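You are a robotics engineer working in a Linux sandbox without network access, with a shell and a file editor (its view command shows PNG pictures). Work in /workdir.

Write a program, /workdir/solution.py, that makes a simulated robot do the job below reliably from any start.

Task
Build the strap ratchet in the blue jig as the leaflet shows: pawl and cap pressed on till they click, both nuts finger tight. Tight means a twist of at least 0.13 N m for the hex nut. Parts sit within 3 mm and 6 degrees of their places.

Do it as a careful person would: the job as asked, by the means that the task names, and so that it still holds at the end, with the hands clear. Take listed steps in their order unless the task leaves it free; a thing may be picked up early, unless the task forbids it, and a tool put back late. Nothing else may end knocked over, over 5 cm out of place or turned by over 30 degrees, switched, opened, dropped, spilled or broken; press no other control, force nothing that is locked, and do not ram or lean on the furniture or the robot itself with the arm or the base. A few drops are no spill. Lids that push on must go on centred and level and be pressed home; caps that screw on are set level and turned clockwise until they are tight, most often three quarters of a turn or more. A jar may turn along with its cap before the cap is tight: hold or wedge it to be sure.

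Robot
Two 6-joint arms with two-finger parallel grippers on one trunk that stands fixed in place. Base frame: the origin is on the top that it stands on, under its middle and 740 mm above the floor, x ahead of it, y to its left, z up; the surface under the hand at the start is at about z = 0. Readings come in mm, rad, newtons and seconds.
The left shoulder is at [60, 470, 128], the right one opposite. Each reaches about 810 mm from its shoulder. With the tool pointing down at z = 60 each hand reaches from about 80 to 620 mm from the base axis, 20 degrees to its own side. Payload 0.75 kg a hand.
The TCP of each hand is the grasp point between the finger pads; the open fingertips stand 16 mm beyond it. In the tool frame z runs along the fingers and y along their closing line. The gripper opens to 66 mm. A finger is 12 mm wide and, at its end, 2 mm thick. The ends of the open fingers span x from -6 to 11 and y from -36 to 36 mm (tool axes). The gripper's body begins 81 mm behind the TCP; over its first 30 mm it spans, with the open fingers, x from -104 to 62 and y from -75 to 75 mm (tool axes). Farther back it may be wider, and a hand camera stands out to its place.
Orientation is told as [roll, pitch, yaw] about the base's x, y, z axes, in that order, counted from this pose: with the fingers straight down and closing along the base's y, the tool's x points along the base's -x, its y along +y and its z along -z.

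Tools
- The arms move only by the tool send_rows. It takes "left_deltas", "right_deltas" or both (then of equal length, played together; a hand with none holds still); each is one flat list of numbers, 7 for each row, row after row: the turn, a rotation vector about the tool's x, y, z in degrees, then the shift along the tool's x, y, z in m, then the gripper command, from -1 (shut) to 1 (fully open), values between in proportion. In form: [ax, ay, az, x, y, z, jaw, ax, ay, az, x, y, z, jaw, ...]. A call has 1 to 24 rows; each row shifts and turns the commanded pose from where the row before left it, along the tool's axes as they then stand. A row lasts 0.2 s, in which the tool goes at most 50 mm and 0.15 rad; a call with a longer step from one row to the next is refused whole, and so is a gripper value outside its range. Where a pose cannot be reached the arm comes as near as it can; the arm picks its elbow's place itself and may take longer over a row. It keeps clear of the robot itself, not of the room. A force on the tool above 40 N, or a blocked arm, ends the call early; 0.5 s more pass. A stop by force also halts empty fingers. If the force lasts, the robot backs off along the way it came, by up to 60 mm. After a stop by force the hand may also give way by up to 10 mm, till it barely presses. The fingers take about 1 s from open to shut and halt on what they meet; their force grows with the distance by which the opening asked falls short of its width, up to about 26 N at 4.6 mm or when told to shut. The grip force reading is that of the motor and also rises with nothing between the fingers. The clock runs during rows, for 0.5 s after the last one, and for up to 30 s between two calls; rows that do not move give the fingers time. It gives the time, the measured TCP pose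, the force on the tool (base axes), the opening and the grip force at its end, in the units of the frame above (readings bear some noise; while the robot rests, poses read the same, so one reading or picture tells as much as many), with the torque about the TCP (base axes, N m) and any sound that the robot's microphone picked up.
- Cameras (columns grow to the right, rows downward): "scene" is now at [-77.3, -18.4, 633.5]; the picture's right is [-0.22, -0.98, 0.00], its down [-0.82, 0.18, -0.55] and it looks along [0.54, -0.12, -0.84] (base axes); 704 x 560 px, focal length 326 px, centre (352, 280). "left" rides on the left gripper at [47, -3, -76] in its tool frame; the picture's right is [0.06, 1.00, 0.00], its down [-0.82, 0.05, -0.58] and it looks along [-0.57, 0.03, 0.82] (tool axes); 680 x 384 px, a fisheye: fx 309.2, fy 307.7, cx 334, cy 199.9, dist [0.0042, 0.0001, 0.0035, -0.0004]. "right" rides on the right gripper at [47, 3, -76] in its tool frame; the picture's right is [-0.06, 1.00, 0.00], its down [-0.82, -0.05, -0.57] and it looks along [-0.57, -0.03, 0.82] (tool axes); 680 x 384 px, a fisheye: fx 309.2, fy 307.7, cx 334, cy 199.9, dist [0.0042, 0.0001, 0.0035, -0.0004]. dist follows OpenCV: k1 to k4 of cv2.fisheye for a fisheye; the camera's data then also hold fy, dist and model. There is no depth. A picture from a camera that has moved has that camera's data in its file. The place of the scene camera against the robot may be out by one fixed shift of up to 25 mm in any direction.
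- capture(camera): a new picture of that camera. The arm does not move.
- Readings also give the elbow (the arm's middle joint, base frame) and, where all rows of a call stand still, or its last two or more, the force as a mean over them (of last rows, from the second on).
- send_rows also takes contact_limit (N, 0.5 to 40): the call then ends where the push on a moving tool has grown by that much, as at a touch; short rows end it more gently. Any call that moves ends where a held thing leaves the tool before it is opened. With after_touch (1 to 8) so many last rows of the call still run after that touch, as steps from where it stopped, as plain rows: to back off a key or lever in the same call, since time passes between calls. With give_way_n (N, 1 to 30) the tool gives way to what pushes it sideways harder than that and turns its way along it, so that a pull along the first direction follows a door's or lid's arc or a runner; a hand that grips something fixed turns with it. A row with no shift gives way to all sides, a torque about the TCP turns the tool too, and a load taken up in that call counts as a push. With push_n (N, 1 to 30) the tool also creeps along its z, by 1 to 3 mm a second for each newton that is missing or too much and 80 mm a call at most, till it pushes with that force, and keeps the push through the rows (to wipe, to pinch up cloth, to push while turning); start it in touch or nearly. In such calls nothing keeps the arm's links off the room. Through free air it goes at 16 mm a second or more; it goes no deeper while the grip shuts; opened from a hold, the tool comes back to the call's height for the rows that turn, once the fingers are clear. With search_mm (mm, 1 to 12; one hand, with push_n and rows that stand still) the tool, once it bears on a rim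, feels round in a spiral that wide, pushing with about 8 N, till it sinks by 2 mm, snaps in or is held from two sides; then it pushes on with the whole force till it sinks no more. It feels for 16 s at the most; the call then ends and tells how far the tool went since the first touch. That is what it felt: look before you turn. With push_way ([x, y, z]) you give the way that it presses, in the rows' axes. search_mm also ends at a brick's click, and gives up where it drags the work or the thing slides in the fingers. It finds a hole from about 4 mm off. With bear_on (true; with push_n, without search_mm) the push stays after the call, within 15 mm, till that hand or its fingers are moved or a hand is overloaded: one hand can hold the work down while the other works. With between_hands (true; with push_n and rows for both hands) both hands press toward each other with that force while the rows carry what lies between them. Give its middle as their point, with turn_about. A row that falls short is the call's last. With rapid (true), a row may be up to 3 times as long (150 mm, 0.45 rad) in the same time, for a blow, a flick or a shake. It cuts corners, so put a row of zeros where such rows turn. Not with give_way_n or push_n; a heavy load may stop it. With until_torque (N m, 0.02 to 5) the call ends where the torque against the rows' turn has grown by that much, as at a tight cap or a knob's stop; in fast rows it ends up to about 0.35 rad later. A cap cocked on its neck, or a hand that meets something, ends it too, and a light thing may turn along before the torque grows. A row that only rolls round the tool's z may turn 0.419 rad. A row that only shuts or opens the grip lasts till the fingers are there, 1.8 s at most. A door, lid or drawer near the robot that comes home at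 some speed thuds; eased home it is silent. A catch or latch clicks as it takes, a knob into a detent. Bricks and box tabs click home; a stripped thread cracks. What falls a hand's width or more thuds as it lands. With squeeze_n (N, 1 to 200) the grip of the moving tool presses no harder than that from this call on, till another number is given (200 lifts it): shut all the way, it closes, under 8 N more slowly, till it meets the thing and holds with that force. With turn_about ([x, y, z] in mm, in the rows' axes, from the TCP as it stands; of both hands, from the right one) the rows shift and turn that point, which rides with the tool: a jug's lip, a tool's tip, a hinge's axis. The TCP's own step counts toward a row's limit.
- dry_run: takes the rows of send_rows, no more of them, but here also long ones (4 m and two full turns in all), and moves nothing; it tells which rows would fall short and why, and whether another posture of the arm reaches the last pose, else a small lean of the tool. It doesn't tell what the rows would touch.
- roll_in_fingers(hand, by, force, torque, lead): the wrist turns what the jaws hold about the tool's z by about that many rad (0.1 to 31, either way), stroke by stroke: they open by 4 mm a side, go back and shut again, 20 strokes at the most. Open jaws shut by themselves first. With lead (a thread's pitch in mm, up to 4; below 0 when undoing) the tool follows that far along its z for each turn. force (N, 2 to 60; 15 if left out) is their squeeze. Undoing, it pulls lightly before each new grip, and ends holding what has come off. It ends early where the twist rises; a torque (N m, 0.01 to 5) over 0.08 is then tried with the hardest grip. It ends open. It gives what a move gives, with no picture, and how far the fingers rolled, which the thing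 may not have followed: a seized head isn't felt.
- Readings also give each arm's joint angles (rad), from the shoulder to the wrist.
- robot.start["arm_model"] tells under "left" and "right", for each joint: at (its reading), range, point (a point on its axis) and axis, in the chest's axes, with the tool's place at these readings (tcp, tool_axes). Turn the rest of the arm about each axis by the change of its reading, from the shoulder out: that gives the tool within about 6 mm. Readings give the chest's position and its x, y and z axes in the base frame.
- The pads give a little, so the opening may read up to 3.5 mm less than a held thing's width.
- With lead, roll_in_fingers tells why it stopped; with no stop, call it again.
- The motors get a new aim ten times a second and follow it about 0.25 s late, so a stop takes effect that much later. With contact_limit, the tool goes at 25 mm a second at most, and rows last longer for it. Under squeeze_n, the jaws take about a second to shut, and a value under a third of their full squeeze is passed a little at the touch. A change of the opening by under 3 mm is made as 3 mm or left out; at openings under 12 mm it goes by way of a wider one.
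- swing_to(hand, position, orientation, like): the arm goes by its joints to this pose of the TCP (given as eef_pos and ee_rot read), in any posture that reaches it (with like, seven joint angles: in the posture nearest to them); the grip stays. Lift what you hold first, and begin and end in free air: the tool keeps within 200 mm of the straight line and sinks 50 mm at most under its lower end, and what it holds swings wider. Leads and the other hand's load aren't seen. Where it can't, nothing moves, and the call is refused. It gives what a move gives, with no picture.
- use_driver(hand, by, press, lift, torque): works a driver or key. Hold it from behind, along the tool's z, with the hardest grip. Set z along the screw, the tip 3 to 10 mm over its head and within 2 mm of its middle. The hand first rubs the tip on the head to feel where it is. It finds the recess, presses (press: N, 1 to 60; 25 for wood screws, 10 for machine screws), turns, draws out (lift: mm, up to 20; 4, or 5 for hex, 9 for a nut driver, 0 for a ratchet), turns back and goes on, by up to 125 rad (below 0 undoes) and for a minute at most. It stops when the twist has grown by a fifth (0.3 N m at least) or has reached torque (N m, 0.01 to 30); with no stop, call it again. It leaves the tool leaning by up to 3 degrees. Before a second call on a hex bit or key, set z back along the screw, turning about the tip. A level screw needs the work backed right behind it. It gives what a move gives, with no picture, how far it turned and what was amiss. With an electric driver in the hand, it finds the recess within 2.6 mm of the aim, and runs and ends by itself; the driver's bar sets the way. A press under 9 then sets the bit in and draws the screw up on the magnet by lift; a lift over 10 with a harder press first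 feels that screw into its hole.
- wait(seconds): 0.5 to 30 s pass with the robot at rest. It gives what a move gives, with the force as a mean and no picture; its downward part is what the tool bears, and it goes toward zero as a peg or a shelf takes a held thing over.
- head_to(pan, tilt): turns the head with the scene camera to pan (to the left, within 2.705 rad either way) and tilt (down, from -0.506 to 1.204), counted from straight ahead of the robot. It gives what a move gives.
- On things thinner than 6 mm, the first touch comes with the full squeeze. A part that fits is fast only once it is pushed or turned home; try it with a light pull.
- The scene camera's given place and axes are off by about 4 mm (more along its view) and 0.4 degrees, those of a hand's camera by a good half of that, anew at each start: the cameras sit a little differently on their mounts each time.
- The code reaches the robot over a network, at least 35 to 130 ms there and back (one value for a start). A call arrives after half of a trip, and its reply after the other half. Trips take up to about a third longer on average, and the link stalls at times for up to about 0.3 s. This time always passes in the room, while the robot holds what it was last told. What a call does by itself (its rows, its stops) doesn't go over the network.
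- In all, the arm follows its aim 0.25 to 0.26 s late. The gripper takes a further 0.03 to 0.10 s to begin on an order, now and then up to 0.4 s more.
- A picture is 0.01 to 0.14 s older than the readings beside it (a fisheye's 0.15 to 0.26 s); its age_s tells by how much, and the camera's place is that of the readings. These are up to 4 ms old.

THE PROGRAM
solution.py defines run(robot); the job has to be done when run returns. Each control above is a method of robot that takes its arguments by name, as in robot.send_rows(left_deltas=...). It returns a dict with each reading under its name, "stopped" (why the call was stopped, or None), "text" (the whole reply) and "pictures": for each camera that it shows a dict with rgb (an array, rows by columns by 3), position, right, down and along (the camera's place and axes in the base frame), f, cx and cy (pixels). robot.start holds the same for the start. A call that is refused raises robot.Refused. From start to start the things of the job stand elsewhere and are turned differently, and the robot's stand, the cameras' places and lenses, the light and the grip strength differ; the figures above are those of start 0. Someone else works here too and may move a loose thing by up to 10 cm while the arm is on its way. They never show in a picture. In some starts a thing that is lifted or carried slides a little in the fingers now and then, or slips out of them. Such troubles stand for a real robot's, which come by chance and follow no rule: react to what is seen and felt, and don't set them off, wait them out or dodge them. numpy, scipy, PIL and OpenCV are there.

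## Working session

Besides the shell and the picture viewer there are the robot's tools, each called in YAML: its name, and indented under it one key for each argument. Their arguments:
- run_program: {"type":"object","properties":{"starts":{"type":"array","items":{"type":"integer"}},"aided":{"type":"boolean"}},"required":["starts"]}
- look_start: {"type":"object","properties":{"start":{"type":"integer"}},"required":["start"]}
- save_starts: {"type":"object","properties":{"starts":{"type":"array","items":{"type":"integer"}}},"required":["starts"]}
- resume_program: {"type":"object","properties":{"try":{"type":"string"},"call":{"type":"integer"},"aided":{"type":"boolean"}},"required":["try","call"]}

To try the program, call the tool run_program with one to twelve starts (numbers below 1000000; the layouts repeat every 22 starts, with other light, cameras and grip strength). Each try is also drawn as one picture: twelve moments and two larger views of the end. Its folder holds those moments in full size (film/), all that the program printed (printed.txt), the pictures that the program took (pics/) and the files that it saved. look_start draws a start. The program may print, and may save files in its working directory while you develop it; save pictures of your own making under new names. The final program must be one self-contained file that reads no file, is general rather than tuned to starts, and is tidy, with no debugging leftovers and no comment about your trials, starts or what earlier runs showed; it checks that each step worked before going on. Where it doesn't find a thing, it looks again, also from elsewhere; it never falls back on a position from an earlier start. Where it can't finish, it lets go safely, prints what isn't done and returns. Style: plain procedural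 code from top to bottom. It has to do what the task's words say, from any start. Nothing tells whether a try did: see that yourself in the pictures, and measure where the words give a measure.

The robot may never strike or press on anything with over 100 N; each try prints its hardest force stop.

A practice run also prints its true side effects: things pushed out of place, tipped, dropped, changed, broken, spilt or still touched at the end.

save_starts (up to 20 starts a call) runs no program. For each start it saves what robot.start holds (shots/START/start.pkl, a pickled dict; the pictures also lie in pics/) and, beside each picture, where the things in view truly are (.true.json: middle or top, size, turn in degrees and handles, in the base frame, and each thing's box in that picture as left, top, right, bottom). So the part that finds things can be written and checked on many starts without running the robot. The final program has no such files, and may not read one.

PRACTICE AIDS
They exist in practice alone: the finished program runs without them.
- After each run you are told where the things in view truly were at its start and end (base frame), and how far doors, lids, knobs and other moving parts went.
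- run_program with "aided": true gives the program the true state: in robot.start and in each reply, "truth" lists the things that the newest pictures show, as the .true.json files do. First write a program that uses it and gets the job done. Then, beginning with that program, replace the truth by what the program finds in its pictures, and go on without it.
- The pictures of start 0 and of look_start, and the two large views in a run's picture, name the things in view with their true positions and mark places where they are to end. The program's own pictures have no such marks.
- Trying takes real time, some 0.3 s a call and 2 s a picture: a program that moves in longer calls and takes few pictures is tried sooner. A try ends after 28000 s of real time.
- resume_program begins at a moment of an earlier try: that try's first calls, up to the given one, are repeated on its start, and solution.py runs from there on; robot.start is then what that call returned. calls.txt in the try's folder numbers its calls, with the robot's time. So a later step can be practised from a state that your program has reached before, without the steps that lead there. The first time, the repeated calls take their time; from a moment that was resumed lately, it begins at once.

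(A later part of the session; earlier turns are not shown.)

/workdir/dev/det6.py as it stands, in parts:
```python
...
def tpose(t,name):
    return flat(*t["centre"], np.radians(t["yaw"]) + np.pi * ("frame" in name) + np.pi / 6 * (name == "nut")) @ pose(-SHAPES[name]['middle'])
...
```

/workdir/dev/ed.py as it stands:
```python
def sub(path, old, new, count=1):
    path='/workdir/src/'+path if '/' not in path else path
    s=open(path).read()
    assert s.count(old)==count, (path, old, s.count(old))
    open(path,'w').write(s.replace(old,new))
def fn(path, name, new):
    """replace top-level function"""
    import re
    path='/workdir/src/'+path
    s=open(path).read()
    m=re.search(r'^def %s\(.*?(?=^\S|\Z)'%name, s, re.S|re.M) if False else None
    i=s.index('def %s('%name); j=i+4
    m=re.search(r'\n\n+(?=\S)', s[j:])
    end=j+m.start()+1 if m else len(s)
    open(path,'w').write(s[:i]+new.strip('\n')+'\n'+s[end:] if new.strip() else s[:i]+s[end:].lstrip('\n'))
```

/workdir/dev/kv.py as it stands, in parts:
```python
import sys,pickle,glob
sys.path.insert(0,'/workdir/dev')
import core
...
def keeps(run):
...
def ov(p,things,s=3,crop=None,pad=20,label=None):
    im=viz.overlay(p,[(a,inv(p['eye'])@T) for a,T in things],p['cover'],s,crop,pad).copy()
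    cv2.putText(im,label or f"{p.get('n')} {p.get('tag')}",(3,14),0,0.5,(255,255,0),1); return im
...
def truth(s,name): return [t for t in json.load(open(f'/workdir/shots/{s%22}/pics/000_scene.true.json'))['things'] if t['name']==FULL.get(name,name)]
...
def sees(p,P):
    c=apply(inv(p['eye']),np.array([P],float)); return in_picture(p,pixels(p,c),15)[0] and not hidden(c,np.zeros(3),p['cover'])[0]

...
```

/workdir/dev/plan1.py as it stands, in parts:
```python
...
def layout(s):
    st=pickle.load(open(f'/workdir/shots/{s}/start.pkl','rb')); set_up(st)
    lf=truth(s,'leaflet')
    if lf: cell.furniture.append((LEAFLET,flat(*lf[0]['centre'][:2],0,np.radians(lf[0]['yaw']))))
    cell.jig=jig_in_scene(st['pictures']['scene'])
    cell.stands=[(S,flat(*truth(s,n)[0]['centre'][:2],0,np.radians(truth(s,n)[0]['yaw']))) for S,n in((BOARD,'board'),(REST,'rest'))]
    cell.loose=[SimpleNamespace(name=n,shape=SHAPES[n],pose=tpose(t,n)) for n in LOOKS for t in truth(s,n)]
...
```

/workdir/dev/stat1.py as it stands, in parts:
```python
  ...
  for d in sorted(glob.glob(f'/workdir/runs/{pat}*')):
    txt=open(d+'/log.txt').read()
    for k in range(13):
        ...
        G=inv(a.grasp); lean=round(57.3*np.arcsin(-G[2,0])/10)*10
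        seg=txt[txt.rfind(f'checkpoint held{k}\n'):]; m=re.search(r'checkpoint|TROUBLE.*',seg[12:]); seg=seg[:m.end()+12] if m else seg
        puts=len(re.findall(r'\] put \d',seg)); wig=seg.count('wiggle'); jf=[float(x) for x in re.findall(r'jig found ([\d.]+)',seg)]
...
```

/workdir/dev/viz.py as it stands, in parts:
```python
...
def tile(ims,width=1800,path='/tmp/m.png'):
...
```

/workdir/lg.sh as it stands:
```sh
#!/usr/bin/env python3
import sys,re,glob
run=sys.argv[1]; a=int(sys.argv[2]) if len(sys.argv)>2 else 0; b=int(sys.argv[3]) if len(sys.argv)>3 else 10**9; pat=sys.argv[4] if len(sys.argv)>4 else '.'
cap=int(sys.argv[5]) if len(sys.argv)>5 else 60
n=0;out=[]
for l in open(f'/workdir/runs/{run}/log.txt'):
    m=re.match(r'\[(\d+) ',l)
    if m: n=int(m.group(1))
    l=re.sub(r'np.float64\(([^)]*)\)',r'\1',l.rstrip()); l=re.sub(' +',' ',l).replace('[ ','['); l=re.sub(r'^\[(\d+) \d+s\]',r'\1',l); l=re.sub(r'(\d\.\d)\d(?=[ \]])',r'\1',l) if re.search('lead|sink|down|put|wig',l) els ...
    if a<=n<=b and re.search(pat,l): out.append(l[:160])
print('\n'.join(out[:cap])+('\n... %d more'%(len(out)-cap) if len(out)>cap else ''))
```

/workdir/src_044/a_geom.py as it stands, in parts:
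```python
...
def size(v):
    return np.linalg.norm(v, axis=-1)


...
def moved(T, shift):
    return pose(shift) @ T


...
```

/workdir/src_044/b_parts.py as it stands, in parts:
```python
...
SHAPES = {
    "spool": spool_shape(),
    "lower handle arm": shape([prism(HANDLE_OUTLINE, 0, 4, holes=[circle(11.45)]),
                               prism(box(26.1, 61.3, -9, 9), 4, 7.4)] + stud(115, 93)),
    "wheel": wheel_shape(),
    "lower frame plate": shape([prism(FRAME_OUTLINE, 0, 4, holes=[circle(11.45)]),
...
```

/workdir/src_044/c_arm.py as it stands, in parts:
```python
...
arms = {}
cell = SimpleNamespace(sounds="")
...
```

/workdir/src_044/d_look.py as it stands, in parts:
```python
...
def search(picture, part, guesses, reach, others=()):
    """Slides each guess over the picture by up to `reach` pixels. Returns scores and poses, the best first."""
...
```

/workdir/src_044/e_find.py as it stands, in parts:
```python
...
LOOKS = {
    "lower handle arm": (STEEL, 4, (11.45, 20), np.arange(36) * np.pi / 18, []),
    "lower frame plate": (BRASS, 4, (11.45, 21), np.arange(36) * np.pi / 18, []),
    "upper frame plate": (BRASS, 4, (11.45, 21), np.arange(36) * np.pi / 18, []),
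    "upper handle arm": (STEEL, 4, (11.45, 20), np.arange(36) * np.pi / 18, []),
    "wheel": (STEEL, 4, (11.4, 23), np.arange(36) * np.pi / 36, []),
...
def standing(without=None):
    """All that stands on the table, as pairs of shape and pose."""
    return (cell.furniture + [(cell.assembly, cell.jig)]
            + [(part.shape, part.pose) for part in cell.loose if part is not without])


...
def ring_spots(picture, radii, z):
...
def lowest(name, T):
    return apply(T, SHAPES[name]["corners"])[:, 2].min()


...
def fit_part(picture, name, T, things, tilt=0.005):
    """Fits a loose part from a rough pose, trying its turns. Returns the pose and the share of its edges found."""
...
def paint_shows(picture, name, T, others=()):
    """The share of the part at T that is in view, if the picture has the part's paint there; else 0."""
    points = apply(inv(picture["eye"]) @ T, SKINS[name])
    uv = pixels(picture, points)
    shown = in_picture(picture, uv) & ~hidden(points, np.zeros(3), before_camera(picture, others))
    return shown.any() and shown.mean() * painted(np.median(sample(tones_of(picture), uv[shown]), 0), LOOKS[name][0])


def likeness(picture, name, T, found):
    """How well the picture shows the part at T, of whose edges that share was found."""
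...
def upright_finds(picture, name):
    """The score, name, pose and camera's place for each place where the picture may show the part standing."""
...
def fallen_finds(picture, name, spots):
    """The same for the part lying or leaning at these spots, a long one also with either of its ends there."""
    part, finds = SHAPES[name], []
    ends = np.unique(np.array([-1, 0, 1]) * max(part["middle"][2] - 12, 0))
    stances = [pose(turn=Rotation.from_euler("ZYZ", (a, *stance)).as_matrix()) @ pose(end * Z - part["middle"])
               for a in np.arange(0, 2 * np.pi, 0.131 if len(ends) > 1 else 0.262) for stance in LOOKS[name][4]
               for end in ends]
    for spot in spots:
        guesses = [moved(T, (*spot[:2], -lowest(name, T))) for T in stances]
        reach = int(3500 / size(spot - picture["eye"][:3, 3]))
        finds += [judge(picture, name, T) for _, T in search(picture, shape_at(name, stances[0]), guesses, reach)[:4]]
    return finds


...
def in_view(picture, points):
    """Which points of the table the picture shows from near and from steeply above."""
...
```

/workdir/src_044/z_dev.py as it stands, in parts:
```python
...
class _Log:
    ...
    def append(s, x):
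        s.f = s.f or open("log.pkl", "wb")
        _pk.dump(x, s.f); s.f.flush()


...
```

View /tmp/m.png

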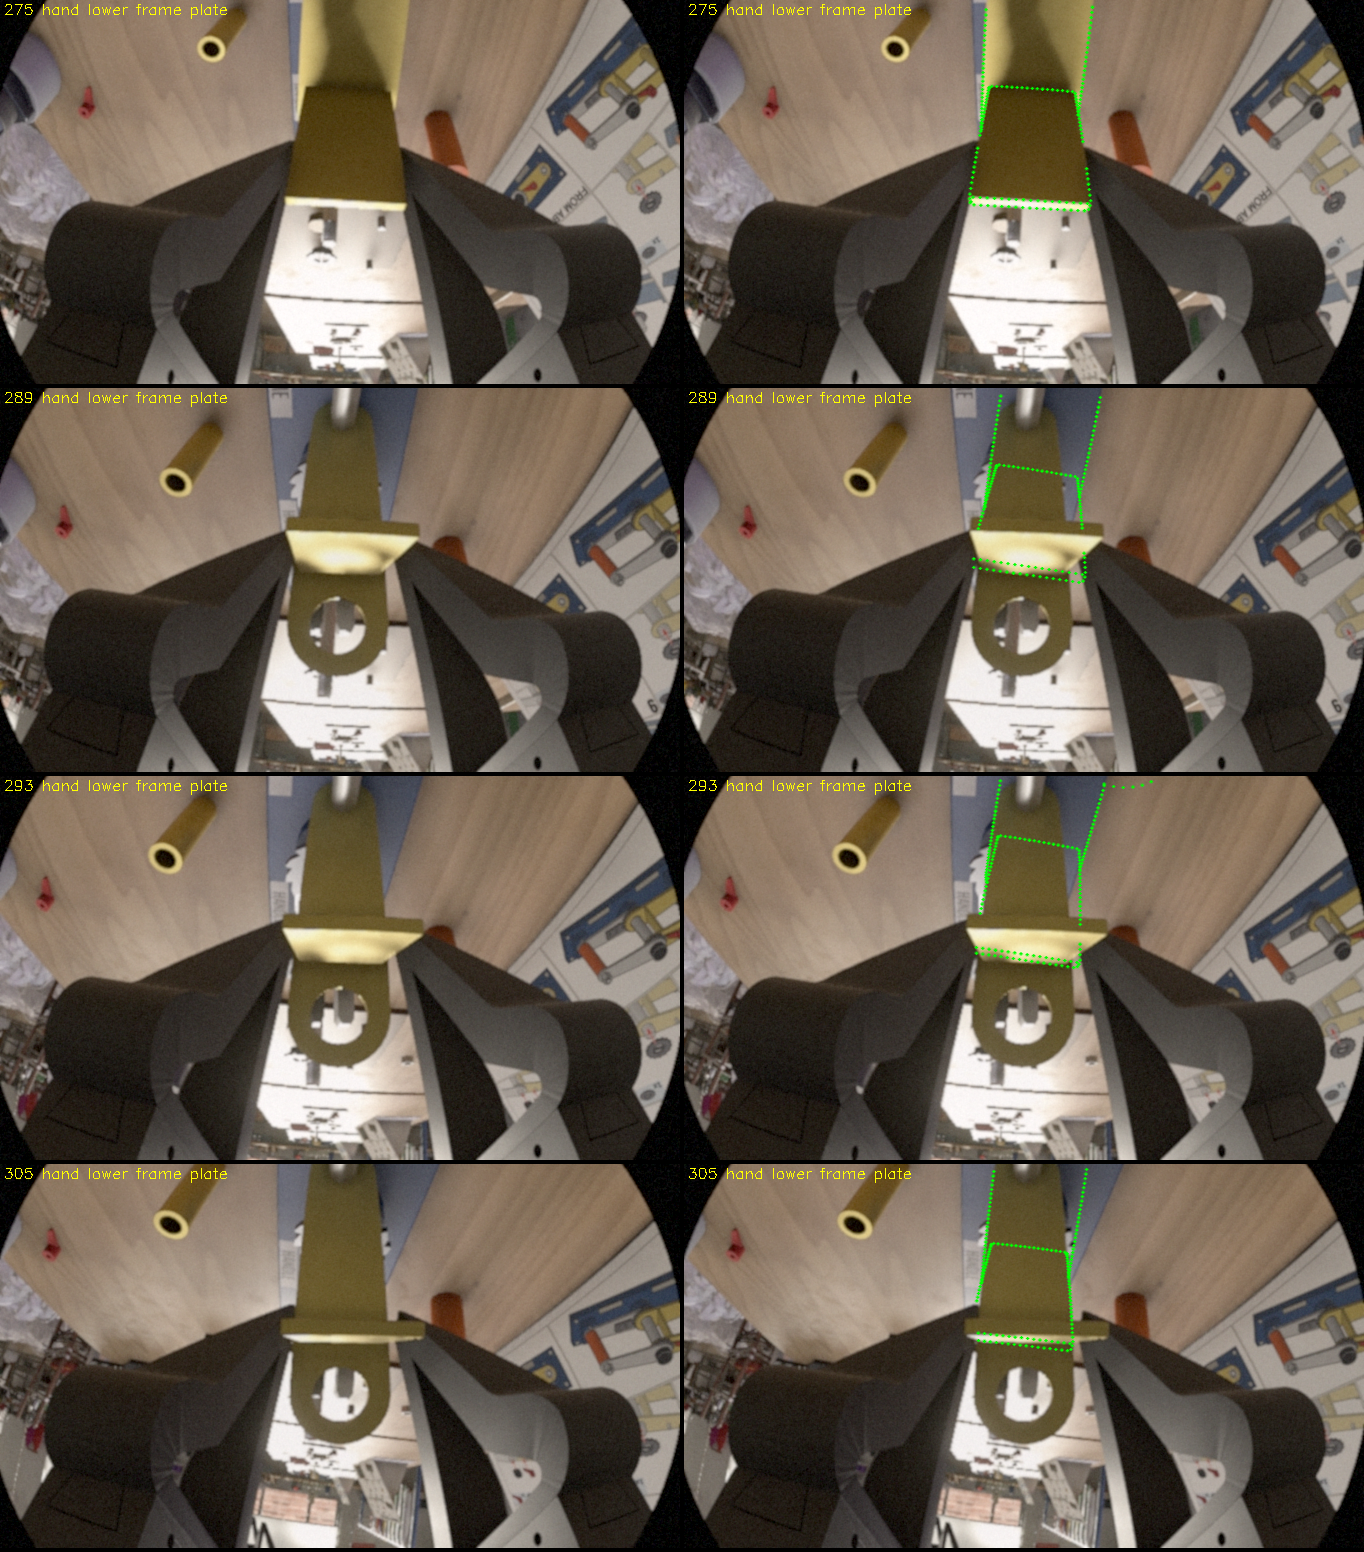

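```bash
cd /workdir && cat > dev/stat2.py <<'E'
"""stat2.py NAME RUNGLOBS : each put of a part with turn, lean, first jig/mate scores, attempts"""
import sys,re,glob
name=sys.argv[1]
for g in sys.argv[2:]:
  for d in sorted(glob.glob(f'/workdir/runs/{g}*')):
    L=open(d+'/log.txt').read().split('=====')
    for blk in L[1:]:
        m=re.match(r' (.*) stops (\d) (\w+) from .* tilt (\d+) lean (-?\d+) turn (-?\d+) to .*\] \[(.*)\]',blk)
        if not m or m.group(1)!=name or m.group(2)!='0' or 'checkpoint held' not in blk: continue
        b=blk[blk.index('checkpoint held'):]
        j=re.findall(r'jig found (\S+) (\[.*?\])',b); mate=re.findall(r'mate found (\S+)',b)
        q=[float(x) for x in m.group(7).split()]
        ag=re.search(r'again \[(.*?)\]',b)
        print(d[-11:],m.group(3)[0],'lean',m.group(5),'turn',m.group(6),'q4 %.2f'%q[4],'jig',j[0][0] if j else '','mate',mate[:1],'puts',len(re.findall(r'put \d',b)),'wig',b.count('wiggle'),'leads',b.count('lead'),'again z',ag.group(1).split()[2] if ag else '-','TROUBLE'*('TROUBLE' in b))
E
python3 dev/stat2.py "lower frame plate" 040 041 044
```

```text
041_start24 l lean -0 turn 180 q4 1.33 jig 0.87 mate ['0.00'] puts 1 wig 0 leads 5 again z - 
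041_start25 l lean -0 turn 180 q4 1.23 jig 0.89 mate ['0.00'] puts 1 wig 0 leads 2 again z - 
041_start30 l lean 30 turn 180 q4 0.96 jig 0.56 mate ['0.00'] puts 1 wig 0 leads 2 again z - 
041_start32 l lean 20 turn 180 q4 0.99 jig 0.92 mate ['0.00'] puts 1 wig 0 leads 2 again z - 
041_start33 l lean 10 turn 180 q4 1.21 jig 0.86 mate ['0.00'] puts 1 wig 0 leads 3 again z - 
041_start37 l lean 20 turn 180 q4 0.99 jig 0.92 mate ['0.00'] puts 1 wig 0 leads 2 again z - 
/044_start2 l lean -0 turn 180 q4 1.33 jig 0.89 mate ['0.00'] puts 1 wig 0 leads 6 again z - 
044_start22 l lean 30 turn 180 q4 0.77 jig 0.95 mate ['0.00'] puts 1 wig 0 leads 7 again z - 
044_start25 l lean -0 turn 180 q4 1.23 jig 0.88 mate ['0.00'] puts 1 wig 0 leads 6 again z - 
044_start26 l lean 20 turn 180 q4 1.02 jig 0.79 mate ['0.00'] puts 1 wig 0 leads 3 again z - 
044_start28 l lean 20 turn 180 q4 1.00 jig 0.86 mate ['0.00'] puts 2 wig 0 leads 16 again z 80.33 TROUBLE
044_start31 l lean 10 turn 180 q4 1.21 jig 0.91 mate ['0.00'] puts 1 wig 0 leads 4 again z - 
044_start32 l lean 20 turn 180 q4 0.99 jig 0.87 mate ['0.00'] puts 1 wig 0 leads 7 again z - 
044_start33 l lean 10 turn 180 q4 1.21 jig 0.85 mate ['0.00'] puts 1 wig 0 leads 3 again z - 
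044_start35 l lean -0 turn 180 q4 1.32 jig 0.84 mate ['0.00'] puts 1 wig 0 leads 3 again z - 
044_start36 l lean -0 turn 180 q4 1.24 jig 0.93 mate ['0.00'] puts 1 wig 0 leads 3 again z - 
044_start38 l lean 20 turn 180 q4 1.00 jig 0.90 mate ['0.00'] puts 1 wig 0 leads 5 again z - 
```

```bash
cd /workdir && for d in runs/044_*; do echo "$d: $(grep -cE 'put [1-9]' $d/log.txt) retries; $(grep -E 'TROUBLE|SLID|MISPL|!!' $d/log.txt | cut -c1-90 | tr '\n' ';')"; done; python3 - <<'E'
import re,glob
for d in sorted(glob.glob('/workdir/runs/044*')):
    L=open(d+'/log.txt').read().split('=====')
    print(d[-7:], ' '.join('%s:%d'%(re.match(r' (.*) stops',b).group(1),len(re.findall(r'put \d',b))) for b in L[1:] if len(re.findall(r'put \d',b))>1))
E
```

```text
runs/044_start2: 0 retries; [323 553s] MISPLACED upper frame plate;   !! 576 send_rows stopped in row 15 (right hand): the torque grew by the amount asked; t;   !! 669 send_rows stopped in row 12 (left hand): the torque grew by the amount asked; th;[675 1144s] TROUBLE the fingers missed the nut;   !! 687 send_rows stopped in row 2 (left hand): the torque grew by the amount asked; the;
runs/044_start22: 10 retries; [493 885s] TROUBLE the upper handle arm does not go onto its seat;   !! 700 send_rows stopped in row 12 (right hand): the torque grew by the amount asked; t;   !! 768 send_rows stopped in row 15 (right hand): the torque grew by the amount asked; t;
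runs/044_start25: 1 retries;    !! 693 send_rows stopped in row 16 (right hand): the torque grew by the amount asked; t;   !! 774 send_rows stopped in row 16 (left hand): the torque grew by the amount asked; th;
runs/044_start26: 1 retries;    !! 554 send_rows stopped in row 13 (right hand): the torque grew by the amount asked; t;[560 946s] TROUBLE the fingers missed the nut;   !! 574 send_rows stopped in row 2 (right hand): the torque grew by the amount asked; th;   !! 675 send_rows stopped in row 15 (left hand): the torque grew by the amount asked; th;
runs/044_start28: 1 retries; [305 585s] TROUBLE the jig is not where it was;
runs/044_start29: 0 retries; 
runs/044_start31: 1 retries;    !! 548 send_rows stopped in row 16 (right hand): the torque grew by the amount asked; t;   !! 625 send_rows stopped in row 12 (left hand): the torque grew by the amount asked; th;
runs/044_start32: 6 retries;    !! 669 send_rows stopped in row 16 (right hand): the torque grew by the amount asked; t;   !! 771 send_rows stopped in row 16 (left hand): the torque grew by the amount asked; th;
runs/044_start33: 5 retries; [372 639s] TROUBLE the jig is not where it was;[391 675s] TROUBLE the fingers missed the upper frame plate;[415 729s] SLID;[442 765s] TROUBLE the fingers missed the upper frame plate;   !! 447 send_rows None [('left hand out of reach, approached as far as the arm can', 'ro;[447 775s] TROUBLE the left arm was stopped on its way;[471 822s] TROUBLE the jig is not where it was;[569 978s] TROUBLE the upper frame plate does not go onto its seat;[676 1138s] TROUBLE the jig is not where it was;   !! 883 send_rows stopped in row 13 (right hand): the torque grew by the amount asked; t;   !! 988 send_rows stopped in row 15 (left hand): the torque grew by the amount asked; th;[994 1651s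] TROUBLE the fingers missed the nut;   !! 1006 send_rows stopped in row 2 (left hand): the torque grew by the amount asked; th;
runs/044_start35: 6 retries;    !! 443 send_rows stopped in row 8 (left hand): the held thing left the tool; the comman;[443 714s] TROUBLE the pawl slipped out of the fingers;[468 765s] TROUBLE the fingers missed the pawl;[684 1128s] TROUBLE the nut does not go onto its seat;   !! 784 send_rows stopped in row 16 (right hand): the torque grew by the amount asked; t;   !! 877 send_rows stopped in row 16 (left hand): the torque grew by the amount asked; th;
runs/044_start36: 0 retries; [197 330s] TROUBLE the fingers missed the wheel;   !! 561 send_rows stopped in row 16 (right hand): the torque grew by the amount asked; t;   !! 636 send_rows stopped in row 16 (left hand): the torque grew by the amount asked; th;
runs/044_start38: 1 retries;    !! 577 send_rows stopped in row 16 (right hand): the torque grew by the amount asked; t;[583 1018s] TROUBLE the fingers missed the nut;   !! 597 send_rows stopped in row 2 (right hand): the torque grew by the amount asked; th;[603 1047s] TROUBLE the fingers missed the nut;   !! 617 send_rows stopped in row 2 (right hand): the torque grew by the amount asked; th;[623 1076s] TROUBLE the fingers missed the nut;   !! 637 send_rows stopped in row 2 (right hand): the torque grew by the amount asked; th;   !! 735 send_rows stopped in row 16 (left hand): the torque grew by the amount asked; th;
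_start2 
start22 lower handle arm:2 upper handle arm:6 upper handle arm:4 pawl:2
start25 pawl:2
start26 pawl:2
start28 lower frame plate:2
start29 
start31 lower handle arm:2
start32 upper handle arm:4 cap:2 nut:3
start33 upper frame plate:6
start35 nut:6 nut:2
start36 
start38 nut:2
```

```bash
cd /workdir && cat > /tmp/e.py <<'E'
import sys; sys.path.insert(0,'/workdir/dev')
from ed import *
sub('e_find.py','''    for spot in spots:
        guesses = [moved(T, (*spot[:2], -lowest(name, T))) for T in stances]''','''    for spot in spots if stances else ():
        guesses = [moved(T, (*spot[:2], -lowest(name, T))) for T in stances]''')
E
python3 /tmp/e.py; ./mk.sh /workdir/trials/t16.py; cat > dev/det7.py <<'E'
"""det7.py RUN name : survey replay without a checkpoint"""
from kv import *
import re, plan1
run,name=sys.argv[1:3]; s=int(re.search(r'start(\d+)',run).group(1)); plan1.layout(s); cell.loose=[]
K=[p for p in keeps(run) if p['tag'] in('scan','sight')]; arms.update(K[-1]['arms']); ims=[]
for t in truth(s,name):
    T=plan1.tpose(t,name)
    for p in K:
        if p['tag']=='scan' and sees(p,t['centre']):
            (_, height, radii, turns, _)=LOOKS[name]; floor=14 if height==4 else 4
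            spots=ring_spots(p,radii,floor+height); d=size((spots-T[:3,3])[:,:2]).min() if len(spots) else 999
            f=[f for f in upright_finds(p,name) if size((f[2]-T)[:3,3])<25]
            U,found=fit_part(p,name,T,standing())
            print('  ',p['n'],'inview',in_view(p,np.array([T[:3,3]*[1,1,0]]))[0],'dist %.0f'%size(p['eye'][:3,3]-T[:3,3]),'spot %.0f'%d,[round(float(x[0]),2) for x in f],'direct %.2f like %.2f paint %.2f'%(found,likeness(p,name,U,found),paint_shows(p,name,U)))
            ims.append(ov(p,[(SHAPES[name],U)],3,None,15))
viz.tile(ims,1500)
E
python3 dev/det7.py 044_start29 "lower frame plate"
```

```text
   71 inview False dist 441 spot 7 [0.0] direct 0.78 like 0.86 paint 1.00
   84 inview False dist 390 spot 127 [] direct 0.97 like 0.00 paint 0.56
   86 inview False dist 420 spot 7 [0.75] direct 0.74 like 0.74 paint 0.63
```

View /tmp/m.png

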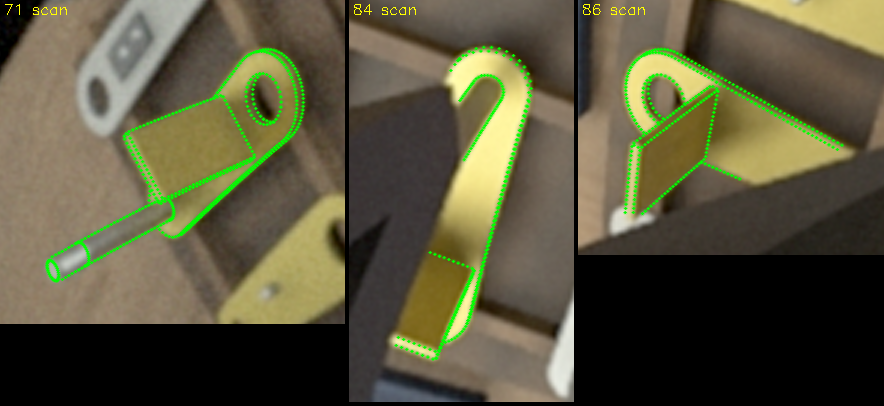

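```bash
cd /workdir && grep -n "===== upper handle" runs/044_start22/log.txt | cut -c1-170; ./lg.sh 044_start22 440 560 'put|held|jig|mate|wiggle|TROUBLE|=====|built' 80
```

```text
305:[448 812s] ===== upper handle arm stops 0 right from [ 87. 210.  23.] tilt 0 lean 30 turn 180 to [ 247. -100.   99.] [ 0.85  0.08  2.    0.52  0.73 -1.07]
364:[505 908s] ===== upper handle arm stops 0 right from [ 510. -389.    8.] tilt 0 lean -0 turn 180 to [ 247. -100.   99.] [ 1.04  0.3   1.63  0.    1.21 -0.54]
443 held found 0.89 [0.43 0.02 -0.29 1.22 -5.88 0.73] w 46.0 rounds 0
443 jig found 0.69 [-0.42 -0.12 0.58 0. 0. -0. ]
443 mate found 0.73 [-0.14 0.48 -0.07 -0.01 -0. 0.3 ]
443 put 0 [-0.4 -0.1 -1.1 -1.4 4.9 -0.8] pull [-2.2 1.6 -1.8]
448 jig found 0.84 [-0.7 0.4 1.12 0. 0. -0.15]
448 built wheel [0.83 0.83 0.82 0.8 ] [-0.21 -0.2 0.56 0.1 0.15 -0.65]
448 checkpoint built8
448 ===== upper handle arm stops 0 right from [87. 210. 23.] tilt 0 lean 30 turn 180 to [247. -100. 99.] [0.85 0.08 2. 0.52 0.73 -1.07]
455 held found 1.00 [0.38 0.03 -0.15 0.08 -0.38 0.06] w 34.8 rounds 0
455 checkpoint held8
457 held found 0.96 [0.17 -0.02 0.14 0.2 -0.14 -0.1 ] w 34.8 rounds 0
459 held found 0.96 [-0.14 0. 0.07 -0.05 0.04 0.03] w 34.8 rounds 0
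459 jig found 0.80 [-0.26 0.64 0.86 0. 0. -0.04]
459 mate found 0.00 [0. 0. -0. 0. -0. 0.]
468 held found 0.96 [-0.05 0.03 -0.32 0.03 2.36 0.04] w 34.8 rounds 0
468 jig found 0.74 [0.1 0.2 0.84 0. 0. -0.13]
468 mate found 0.00 [0. 0. -0. 0. 0. 0.]
468 put 0 [-2.0 1.8 12.8 -1.5 -2.1 0.2] pull [-2.3 1.5 -7. ]
473 held found 0.97 [-0.05 -0. -0.06 -0.29 -0.07 0.06] w 34.8 rounds 0
473 jig found 0.73 [-0.12 0.47 0.88 0. 0. -0.08]
473 mate found 0.00 [-0. -0. -0. -0. 0. -0.]
473 put 1 [-2.6 1.7 12.9 -1.6 -2.1 0.1] pull [-2.6 0.7 -7.7]
478 held found 0.96 [-0.01 0. -0.09 -0.07 -0.08 -0.05] w 34.8 rounds 0
478 jig found 0.75 [-0.08 0.78 0.78 0. 0. 0.04]
478 mate found 0.00 [-0. 0. -0. -0. 0. 0.]
478 put 2 [-2.7 1.8 12.9 -1.7 -2.1 -0.0] pull [-3. 0.6 -7.6]
483 held found 0.95 [-0.06 0. -0.07 -0.03 0.12 -0.02] w 34.8 rounds 0
483 jig found 0.69 [-0.12 0.7 0.98 0. 0. 0.01]
483 mate found 0.00 [-0. -0. 0. 0. -0. -0.]
483 put 3 [-2.8 1.8 12.9 -1.5 -2.0 0.2 ] pull [-3.1 0.6 -8.4]
488 held found 0.95 [0.07 -0.01 -0.14 -0.12 -0.13 -0.02] w 34.8 rounds 0
488 jig found 0.78 [0.04 0.73 0.93 0. 0. -0.02]
488 mate found 0.00 [0. 0. -0. -0. -0. 0.]
488 put 4 [-2.6 1.7 12.8 -1.9 -2.0 -0.1] pull [-2.9 0.8 -7.1]
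493 held found 0.96 [-0.1 0. -0.04 -0.04 0.25 -0. ] w 34.8 rounds 0
493 jig found 0.66 [-0.31 0.98 0.98 0. 0. 0.01]
493 mate found 0.00 [0. 0. 0. 0. -0. -0.]
493 put 5 [-3.0 1.8 12.8 -1.6 -2.0 -0.0] pull [-3.1 0.1 -8.1]
493 TROUBLE the upper handle arm does not go onto its seat
498 held found 0.94 [-0.13 -0.03 0.08 0.08 0.15 -0.06] w 34.8 rounds 0
505 ===== upper handle arm stops 0 right from [510. -389. 8.] tilt 0 lean -0 turn 180 to [247. -100. 99.] [1.04 0.3 1.63 0. 1.21 -0.54]
514 held found 0.98 [0.12 -0.07 0.35 0.01 -0.58 -0.55] w 35.1 rounds 0
514 checkpoint held8
516 held found 0.95 [-0.04 -0.01 0.06 0.06 -0.08 0.04] w 35.1 rounds 0
518 held found 0.96 [0.02 0.02 0.01 0.05 -0.04 -0.01] w 35.1 rounds 0
518 jig found 0.92 [0.66 -0.07 1.56 0. 0. -0.06]
518 mate found 0.00 [-0. -0. -0. 0. -0. 0.]
524 held found 0.92 [-0.08 -0. -0.19 -0.15 1.62 0.17] w 35.1 rounds 0
524 jig found 0.91 [0.75 -0.19 1.23 0. 0. -0.12]
524 mate found 0.00 [-0. 0. -0. -0. -0. -0.]
524 put 0 [-1.2 1.3 12.4 -1.3 -1.9 -0.1] pull [-1.6 2.9 -4. ]
529 held found 0.95 [-0.22 -0.07 -0.5 -1.22 0.8 0.25] w 35.0 rounds 0
529 jig found 0.90 [0.43 -0.01 1.38 0. 0. -0.02]
529 mate found 0.00 [-0. 0. -0. -0. -0. -0.]
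529 put 1 [-1.2 1.7 12.2 -2.2 -2.0 -0.3] pull [-1.8 2.9 -7.4]
534 held found 0.96 [0.41 0.02 0.13 -0.09 -2.84 0.08] w 35.0 rounds 0
534 jig found 0.87 [-0.79 0.26 1.13 0. 0. 0.05]
534 mate found 0.00 [-0. -0. -0. -0. -0. 0.]
534 put 2 [1.1 0.2 2.2 -2.8 -0.2 0.1] pull [-1. 3.7 0.8]
536 held found 0.89 [0. 0. 0.05 0.01 -0.57 0.02] w 35.0 rounds 0
536 jig found 0.85 [-0.69 0.9 1.17 0. 0. 0.02]
536 mate found 0.00 [-0. -0. -0. 0. 0. -0.]
536 put 3 [0.9 0.1 0.3 -2.7 0.3 0.1] pull [-1.6 3.7 -0.7]
541 jig found 0.89 [-0.52 0.43 1.08 0. 0. -0.04]
541 built upper handle arm [0.98 0.97 0.96 0.97] [1.83 -0.21 -0.28 -0.06 0.05 0.35]
541 checkpoint built9
```

```bash
cd /workdir && python3 dev/stat2.py "upper handle arm" 040 041 044;  python3 dev/stat2.py "upper frame plate" 040 041 044
```

```text
041_start24 l lean 20 turn 0 q4 1.11 jig 0.00 mate [] puts 0 wig 0 leads 0 again z - TROUBLE
041_start24 l lean 20 turn 0 q4 1.11 jig 0.00 mate [] puts 0 wig 0 leads 0 again z - TROUBLE
041_start24 l lean 20 turn 0 q4 1.11 jig 0.00 mate [] puts 0 wig 0 leads 0 again z - TROUBLE
041_start24 l lean 20 turn 0 q4 1.11 jig 0.62 mate ['0.00'] puts 1 wig 0 leads 4 again z - 
041_start30 r lean -0 turn 180 q4 1.29 jig 0.87 mate ['0.00'] puts 1 wig 0 leads 6 again z - 
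041_start33 l lean 20 turn 0 q4 1.21 jig 0.00 mate [] puts 0 wig 0 leads 0 again z - TROUBLE
041_start33 r lean 10 turn 180 q4 1.24 jig 0.89 mate ['0.00'] puts 1 wig 0 leads 6 again z - 
041_start37 l lean 30 turn 0 q4 0.98 jig 0.72 mate ['0.00'] puts 1 wig 0 leads 5 again z - 
/044_start2 l lean 20 turn 0 q4 1.11 jig 0.76 mate ['0.00'] puts 1 wig 0 leads 2 again z - 
044_start22 r lean 30 turn 180 q4 0.73 jig 0.80 mate ['0.00'] puts 6 wig 0 leads 6 again z - TROUBLE
044_start22 r lean -0 turn 180 q4 1.21 jig 0.92 mate ['0.00'] puts 4 wig 0 leads 3 again z - 
044_start25 l lean 10 turn 0 q4 1.25 jig 0.67 mate ['0.00'] puts 1 wig 0 leads 3 again z 27.19 
044_start26 l lean 30 turn 0 q4 1.01 jig 0.70 mate ['0.00'] puts 1 wig 0 leads 4 again z - 
044_start31 l lean 20 turn 0 q4 1.21 jig 0.64 mate ['0.00'] puts 1 wig 0 leads 4 again z - 
044_start32 l lean 20 turn 0 q4 1.28 jig 0.59 mate ['0.75'] puts 4 wig 0 leads 7 again z 23.81 
044_start33 l lean 20 turn 0 q4 1.21 jig 0.72 mate ['0.00'] puts 0 wig 0 leads 2 again z - TROUBLE
044_start33 r lean 10 turn 180 q4 1.24 jig 0.83 mate ['0.00'] puts 1 wig 0 leads 8 again z - 
044_start35 l lean 10 turn 0 q4 1.36 jig 0.66 mate ['0.00'] puts 1 wig 0 leads 4 again z - 
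044_start36 l lean -0 turn 0 q4 1.46 jig 0.70 mate ['0.00'] puts 1 wig 0 leads 2 again z - 
044_start38 l lean 30 turn 0 q4 0.99 jig 0.84 mate ['0.00'] puts 1 wig 0 leads 3 again z - 
041_start24 l lean -0 turn 180 q4 1.34 jig 0.84 mate ['0.00'] puts 1 wig 0 leads 4 again z - 
041_start25 l lean -0 turn 180 q4 1.26 jig 0.83 mate ['0.00'] puts 1 wig 0 leads 5 again z - 
041_start30 l lean 30 turn 180 q4 0.97 jig 0.53 mate ['0.00'] puts 1 wig 0 leads 4 again z - 
041_start33 l lean 10 turn 180 q4 1.22 jig 0.78 mate ['0.00'] puts 1 wig 0 leads 8 again z - 
041_start37 l lean 10 turn 180 q4 1.25 jig 0.80 mate ['0.00'] puts 1 wig 0 leads 7 again z - 
/044_start2 l lean -0 turn 180 q4 1.34 jig 0.87 mate ['0.00'] puts 1 wig 0 leads 4 again z - 
/044_start2 l lean -0 turn 180 q4 1.34 jig 0.89 mate ['0.00'] puts 1 wig 0 leads 5 again z - 
044_start22 l lean 20 turn 180 q4 1.03 jig 0.91 mate ['0.00'] puts 1 wig 0 leads 6 again z - 
044_start25 l lean -0 turn 180 q4 1.26 jig 0.85 mate ['0.00'] puts 1 wig 0 leads 6 again z - 
044_start26 l lean 10 turn 180 q4 1.26 jig 0.73 mate ['0.00'] puts 1 wig 0 leads 4 again z - 
044_start31 l lean 10 turn 180 q4 1.22 jig 0.88 mate ['0.00'] puts 1 wig 0 leads 4 again z - 
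044_start32 l lean 10 turn 180 q4 1.25 jig 0.87 mate ['0.00'] puts 1 wig 0 leads 5 again z - 
044_start33 l lean 10 turn 180 q4 1.22 jig 0.85 mate ['0.00'] puts 1 wig 0 leads 4 again z 18.5 TROUBLE
044_start33 r lean 30 turn 0 q4 0.93 jig 0.45 mate [] puts 0 wig 0 leads 0 again z - TROUBLE
044_start33 l lean 10 turn 180 q4 1.23 jig 0.62 mate ['0.00'] puts 6 wig 6 leads 29 again z 26.76 TROUBLE
044_start33 l lean 10 turn 180 q4 1.23 jig 0.55 mate ['0.00'] puts 1 wig 2 leads 5 again z - 
044_start35 l lean -0 turn 180 q4 1.34 jig 0.80 mate ['0.00'] puts 1 wig 0 leads 4 again z - 
044_start36 l lean -0 turn 180 q4 1.27 jig 0.90 mate ['0.00'] puts 1 wig 0 leads 3 again z - 
044_start38 l lean 10 turn 180 q4 1.26 jig 0.72 mate ['0.00'] puts 1 wig 0 leads 4 again z - 
```

```bash
cd /workdir && ./lg.sh 044_start22 459 478 . 24; echo; ./lg.sh 044_start22 518 536 'lead|sink|put' 24; echo; grep -n "===== upper handle" runs/044_start32/log.txt | cut -c1-170
```

```text
459 held found 0.96 [-0.14 0. 0.07 -0.05 0.04 0.03] w 34.8 rounds 0
459 jig found 0.80 [-0.26 0.64 0.86 0. 0. -0.04]
459 mate found 0.00 [0. 0. -0. 0. -0. 0.]
460 lead 24 [0.5 0.6 24.6 -1.2 0.0 -0.1] pull [-1.4 3.7 -0.4]
461 lead 22 [0.5 0.5 20.2 -1.5 -0.4 -0.1] pull [-1.9 4.2 1. ]
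462 lead 22 [-1.4 -1.3 20.9 -1.8 -0.0 0.0] pull [-0.6 2.8 1. ]
463 lead 22 [0.2 0.0 18.1 -1.5 -0.6 -0.1] pull [-0.5 3.1 2.5]
464 lead 16 [0.0 0.2 16.9 -1.5 -0.8 -0.0] pull [-0.7 3.1 1.1]
465 lead 14 [-0.2 0.4 14.7 -1.8 -0.8 -0. ] pull [-1.2 2.9 1.1]
466 sink [-1.0 1.1 14.3 -1.8 -0.4 0. ] pull [-1.9 2.2 -2.9]
467 sink [-1.8 1.5 14.7 -1.5 0.1 0.0] pull [-2.3 1.5 -7. ]
468 held found 0.96 [-0.05 0.03 -0.32 0.03 2.36 0.04] w 34.8 rounds 0
468 jig found 0.74 [0.1 0.2 0.84 0. 0. -0.13]
468 mate found 0.00 [0. 0. -0. 0. 0. 0.]
468 put 0 [-2.0 1.8 12.8 -1.5 -2.1 0.2] pull [-2.3 1.5 -7. ]
471 sink [-2.2 1.7 12.3 -1.5 -2.5 0.1] pull [-2.3 1.3 -5.1]
472 sink [-2.8 2.1 12.8 -1.4 -2.1 0.1] pull [-2.6 0.7 -7.7]
473 held found 0.97 [-0.05 -0. -0.06 -0.29 -0.07 0.06] w 34.8 rounds 0
473 jig found 0.73 [-0.12 0.47 0.88 0. 0. -0.08]
473 mate found 0.00 [-0. -0. -0. -0. 0. -0.]
473 put 1 [-2.6 1.7 12.9 -1.6 -2.1 0.1] pull [-2.6 0.7 -7.7]
476 sink [-1.8 1.9 12.4 -1.9 -2.4 -0.2] pull [-2.6 1.4 -5.2]
477 sink [-2.7 2.1 12.6 -1.6 -2.2 -0. ] pull [-3. 0.6 -7.6]
478 held found 0.96 [-0.01 0. -0.09 -0.07 -0.08 -0.05] w 34.8 rounds 0
... 3 more

519 lead 23 [0.4 -0.4 20.7 -1.2 -0.2 -0.0] pull [-1.1 3.6 2.6]
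520 lead 18 [0.5 -0.5 18.2 -1.4 -0.5 -0.0] pull [-0.6 4.1 2.6]
521 lead 16 [-0.0 -0.0 15.6 -1.4 -0.7 -0.0] pull [-0.6 4.1 2.6]
522 sink [-1.2 0.9 13.5 -1.2 -0.4 -0.0] pull [-1.4 2.9 -0.6]
523 sink [-1.2 1.1 13.4 -1.1 -0.3 -0.0] pull [-1.6 2.9 -4. ]
524 put 0 [-1.2 1.3 12.4 -1.3 -1.9 -0.1] pull [-1.6 2.9 -4. ]
527 sink [-1.3 1.4 12.5 -1.2 -1.5 -0.0] pull [-1.6 2.9 -5.1]
528 sink [-1.4 1.7 12.5 -0.9 -1.2 -0.0] pull [-1.8 2.9 -7.4]
529 put 1 [-1.2 1.7 12.2 -2.2 -2.0 -0.3] pull [-1.8 2.9 -7.4]
532 sink [-0.1 0.4 2.8 -2.9 -3.0 0.1] pull [-0.9 3.7 1.5]
533 sink [-0.1 0.3 -0.5 -2.8 -3.0 0.2] pull [-1. 3.7 0.8]
534 put 2 [1.1 0.2 2.2 -2.8 -0.2 0.1] pull [-1. 3.7 0.8]
536 put 3 [0.9 0.1 0.3 -2.7 0.3 0.1] pull [-1.6 3.7 -0.7]

308:[456 812s] ===== upper handle arm stops 0 left from [143. 227.  23.] tilt 0 lean 20 turn 0 to [300. -49. 101.] [-1.13  1.    0.55 -0.15  1.28  0.46]
```

```bash
cd /workdir && ./lg.sh 044_start33 335 480 '=====|put|held|jig|TROUBLE|SLID|built|again|seen|closed|!!|lead|sink' 100
```

```text
338 jig found 0.59 [1.08 -0.91 1.61 0. 0. -0.04]
338 built sleeve [0.84 0.9 0.88 0.91] [-2.1 1.48 -0.2 0.74 0.77 -8.46]
338 checkpoint built6
338 ===== upper frame plate stops 0 left from [271. 259. 29.] tilt 0 lean 10 turn 180 to [346. -0. 92.] [-0.94 0.68 1.11 -0.11 1.22 0.66]
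343 seen upper frame plate found 0.97 tilt 0 [-0.44 0.06 0.19 -0. -0. 0.07]
348 closed 36.3 short -1.4
350 held found 0.97 [0.01 0.27 0.55 -0.13 -0.05 0.05] w 36.3 rounds 0
350 checkpoint held6
352 held found 0.97 [-0.03 0.01 0.09 0.03 -0.1 0. ] w 36.3 rounds 0
354 held found 0.97 [-0. 0. -0. 0.08 -0.04 -0. ] w 36.3 rounds 0
354 jig found 0.85 [0.18 -0.02 -0.05 0. 0. 0.13]
355 lead 28 [0.7 -0.6 27.6 0.9 -0.3 0.1] pull [-2.2 -2.6 0.7]
356 lead 25 [0.6 0.3 23.3 1.2 -0.6 -0.1 ] pull [-1.9 -3.2 2.1]
357 lead 21 [-0.0 0.4 21.5 1.2 -0.6 -0.1] pull [-1.5 -3.2 1.5]
358 lead 19 [-0.1 0.7 17.6 1.5 -1.0 -0.0] pull [-0.8 -3. 2.7]
359 sink [-1.7 -0.3 12.7 1.5 -0.9 -0.0] pull [-2. -1.4 0. ]
360 sink [-1.6 -0.6 9.7 1.4 -0.9 -0.0] pull [-2.2 -1.5 0.2]
361 sink [-1.6 -0.6 6.4 1.6 -0.9 -0.0] pull [-2.2 -1.5 -0.4]
362 sink [-2.2 -0.8 4.6 1.3 -0.7 -0.3] pull [-2.6 -1. -2.5]
363 sink [-2.5 -1.0 4.5 1.3 -0.4 -0.2] pull [-2.7 -0.8 -6.2]
364 held found 0.98 [-0.44 -0.01 -1.51 -0.13 11.88 0.17] w 36.3 rounds 1
364 jig found 0.87 [2.1 0.7 0.16 0. 0. -0.07]
364 put 0 [0.6 0.1 -3.5 1.1 -12.3 -0.5] pull [-2.7 -0.8 -6.2]
365 again [0.33 -0.03 18.5 1.06 -1.59 -0.09] pull [0.2 -0.6 10.8]
366 sink [0.2 0.1 13.2 0.8 -1.1 -0.2] pull [0.3 -0.5 7.9]
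367 sink [0.2 -0.2 12.7 0.6 -1.0 -0.3 ] pull [-0.2 -0.6 5.3]
368 sink [0.4 0.0 12.6 0.5 -0.6 -0.2] pull [0.2 -0.9 3. ]
369 sink [0.1 -0.0 12.6 0.4 -0.5 -0.1] pull [0.3 -0.6 0.4]
370 sink [-0.7 0.0 12.7 0.4 -0.1 -0.2] pull [0.2 0.2 -2.1]
371 sink [-1.3 0.1 12.8 0.2 0.1 -0.2] pull [0.4 0.8 -4.6]
372 held found 0.98 [-0.68 -0.02 -1.37 -0.05 15.85 -0.1 ] w 36.3 rounds 1
372 jig found 0.38 [-0.02 0.76 0.23 0. 0. 0.25]
372 TROUBLE the jig is not where it was
375 held found 0.96 [-0.01 0.05 0.12 -0.14 0.27 0.09] w 36.3 rounds 0
377 sink [-1.1 -2.3 9.4 -0.0 -0.4 0.1] pull [-2.2 -1.3 0.9]
378 sink [-1.7 -2.3 9.2 -0.0 -0.2 0.0] pull [-2.6 -0.9 -2.8]
383 ===== upper frame plate stops 0 left from [198. -70. 16.] tilt 0 lean 20 turn 180 to [346. -0. 92.] [-0.89 0.58 1.28 -0.26 1.02 0.79]
385 seen upper frame plate found 0.97 tilt 0 [-0.58 -0.02 -9.53 -0. 0. -0.44]
388 sink [0.5 -0.1 -0.0 0.0 -0.8 -0.1] pull [-0.9 -1.2 -1.4]
389 sink [0.5 -0.1 -0.1 0.0 -0.8 -0.1] pull [-0.9 -1.2 -3.8]
391 closed 29.4 short 0.6
391 TROUBLE the fingers missed the upper frame plate
402 sweep 2 unseen 6 missing [] upper f 0.98
402 ===== upper frame plate stops 0 left from [230. -119. 7.] tilt 0 lean 30 turn 180 to [346. -0. 92.] [-0.84 0.52 1.43 -0.46 0.84 0.98]
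407 seen upper frame plate found 0.98 tilt 0 [0.07 -1.59 -0.68 -0. -0. 0.23]
411 sink [-0.3 0.1 0.5 0.4 -0.5 0.3] pull [-1.5 -1. -2.8]
413 closed 33.3 short 1.1
415 held found 0.37 [-0.22 0.41 4.34 -0.05 -1.84 -0.48] w 33.3 rounds 1
415 SLID
416 sink [259.3 -161.3 35.5 -0.1 0.1 120.6] pull [0.1 -3.7 28.1]
417 sink [259.2 -162.7 34.2 -0.6 0.7 120.3] pull [0. -2.6 22.5]
418 sink [259.6 -164.2 34.8 -1.1 1.2 120.3] pull [-0.3 -1.3 16. ]
419 sink [259.4 -163.8 31.9 -1.4 1.5 120.3] pull [-0.1 -1.7 12.4]
420 sink [259.7 -163.3 30.1 -1.4 1.6 120.4] pull [-0.3 -2.2 10.4]
421 sink [259.7 -164.2 30.4 -1.7 1.9 120.4 ] pull [-0.3 -1.5 8.2]
422 sink [259.9 -165.3 30.6 -1.9 2.2 120.3] pull [-0.6 -0.5 5.8]
423 sink [259.9 -165.2 29.4 -2.0 2.3 120.2] pull [-0.6 -0.6 4.4]
424 sink [259.8 -165.2 25.8 -2.0 2.3 120.2] pull [-0.5 -0.7 3. ]
425 sink [260.0 -165.1 21.1 -2.1 2.3 120.3 ] pull [-0.7 -0.7 2.8]
426 sink [259.9 -164.1 16.0 -2.1 2.3 120.2] pull [-0.6 -1.7 2.9]
427 sink [259.8 -164.1 9.8 -1.9 2.2 120.2] pull [-0.6 -1.7 3.9]
428 sink [260.1 -165.2 7.6 -2.2 2.4 120.1] pull [-0.9 -0.7 1.4]
429 sink [260.5 -166.5 5.9 -2.5 2.7 120.2 ] pull [-1.2 0.5 -1.6]
430 sink [261.1 -167.7 5.8 -3.2 3.1 120.1] pull [-1.8 1.5 -6. ]
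433 ===== upper frame plate stops 0 left from [237. -127. 10.] tilt 0 lean 30 turn 180 to [346. -0. 92.] [-0.84 0.52 1.43 -0.46 0.84 0.98]
435 seen upper frame plate found 0.75 tilt 0 [-23.04 -0.56 3.37 -0. 0. 0.05]
435 ===== upper frame plate stops 0 left from [249. -146. 13.] tilt 0 lean 30 turn 180 to [346. -0. 92.] [-0.84 0.52 1.43 -0.46 0.84 0.98]
437 seen upper frame plate found 0.72 tilt 0 [0.56 -0.13 0.25 0. 0. -0. ]
442 closed 29.0 short -2.2
442 TROUBLE the fingers missed the upper frame plate
 !! 447 send_rows None [('left hand out of reach, approached as far as the arm can', 'row 1 (row 1: the arm is stretched; short by 3.0 mm and 0.0 rad)')]
447 TROUBLE the left arm was stopped on its way
457 sweep 1 unseen 29 missing [] upper f 0.86
458 ===== upper frame plate stops 2 right from [278. -187. 11.] tilt 0 lean -0 turn 0 to [195. -82. 6.] [1.29 0.78 1.21 0. 1.15 -0.28]
460 seen upper frame plate found 0.91 tilt 9 [0.68 2.33 10.53 5.63 6.96 -2.42]
460 ===== upper frame plate stops 0 right from [277. -186. 16.] tilt 9 lean 30 turn 0 to [346. -0. 92.] [0.96 0.75 1.05 0.36 0.93 -0.76]
462 seen upper frame plate found 0.98 tilt 9 [0.07 -0.89 -0.32 -0.36 -0.23 0.24]
465 closed 36.6 short -0.9
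467 held found 0.88 [-0.75 -0.04 0.52 0.66 0.02 1.21] w 36.6 rounds 0
467 checkpoint held6
469 held found 0.92 [0.03 0.07 -0.03 0.2 -0.07 -0.13] w 36.6 rounds 0
471 held found 0.92 [-0.01 0.01 0.1 0.03 2.19 -0.09] w 36.6 rounds 0
471 jig found 0.45 [-2.92 -0.62 5.62 0. 0. 0.09]
471 TROUBLE the jig is not where it was
477 held found 0.96 [0. 0.02 0.11 0.02 0.43 -0.07] w 36.6 rounds 0
479 sink [1.3 -0.8 6.7 -0.5 0.0 -0.0] pull [-1.1 0.5 3.8]
480 sink [1.6 -1.1 2.1 -0.5 0.1 -0.3 ] pull [-1.6 0.4 4.5]
```

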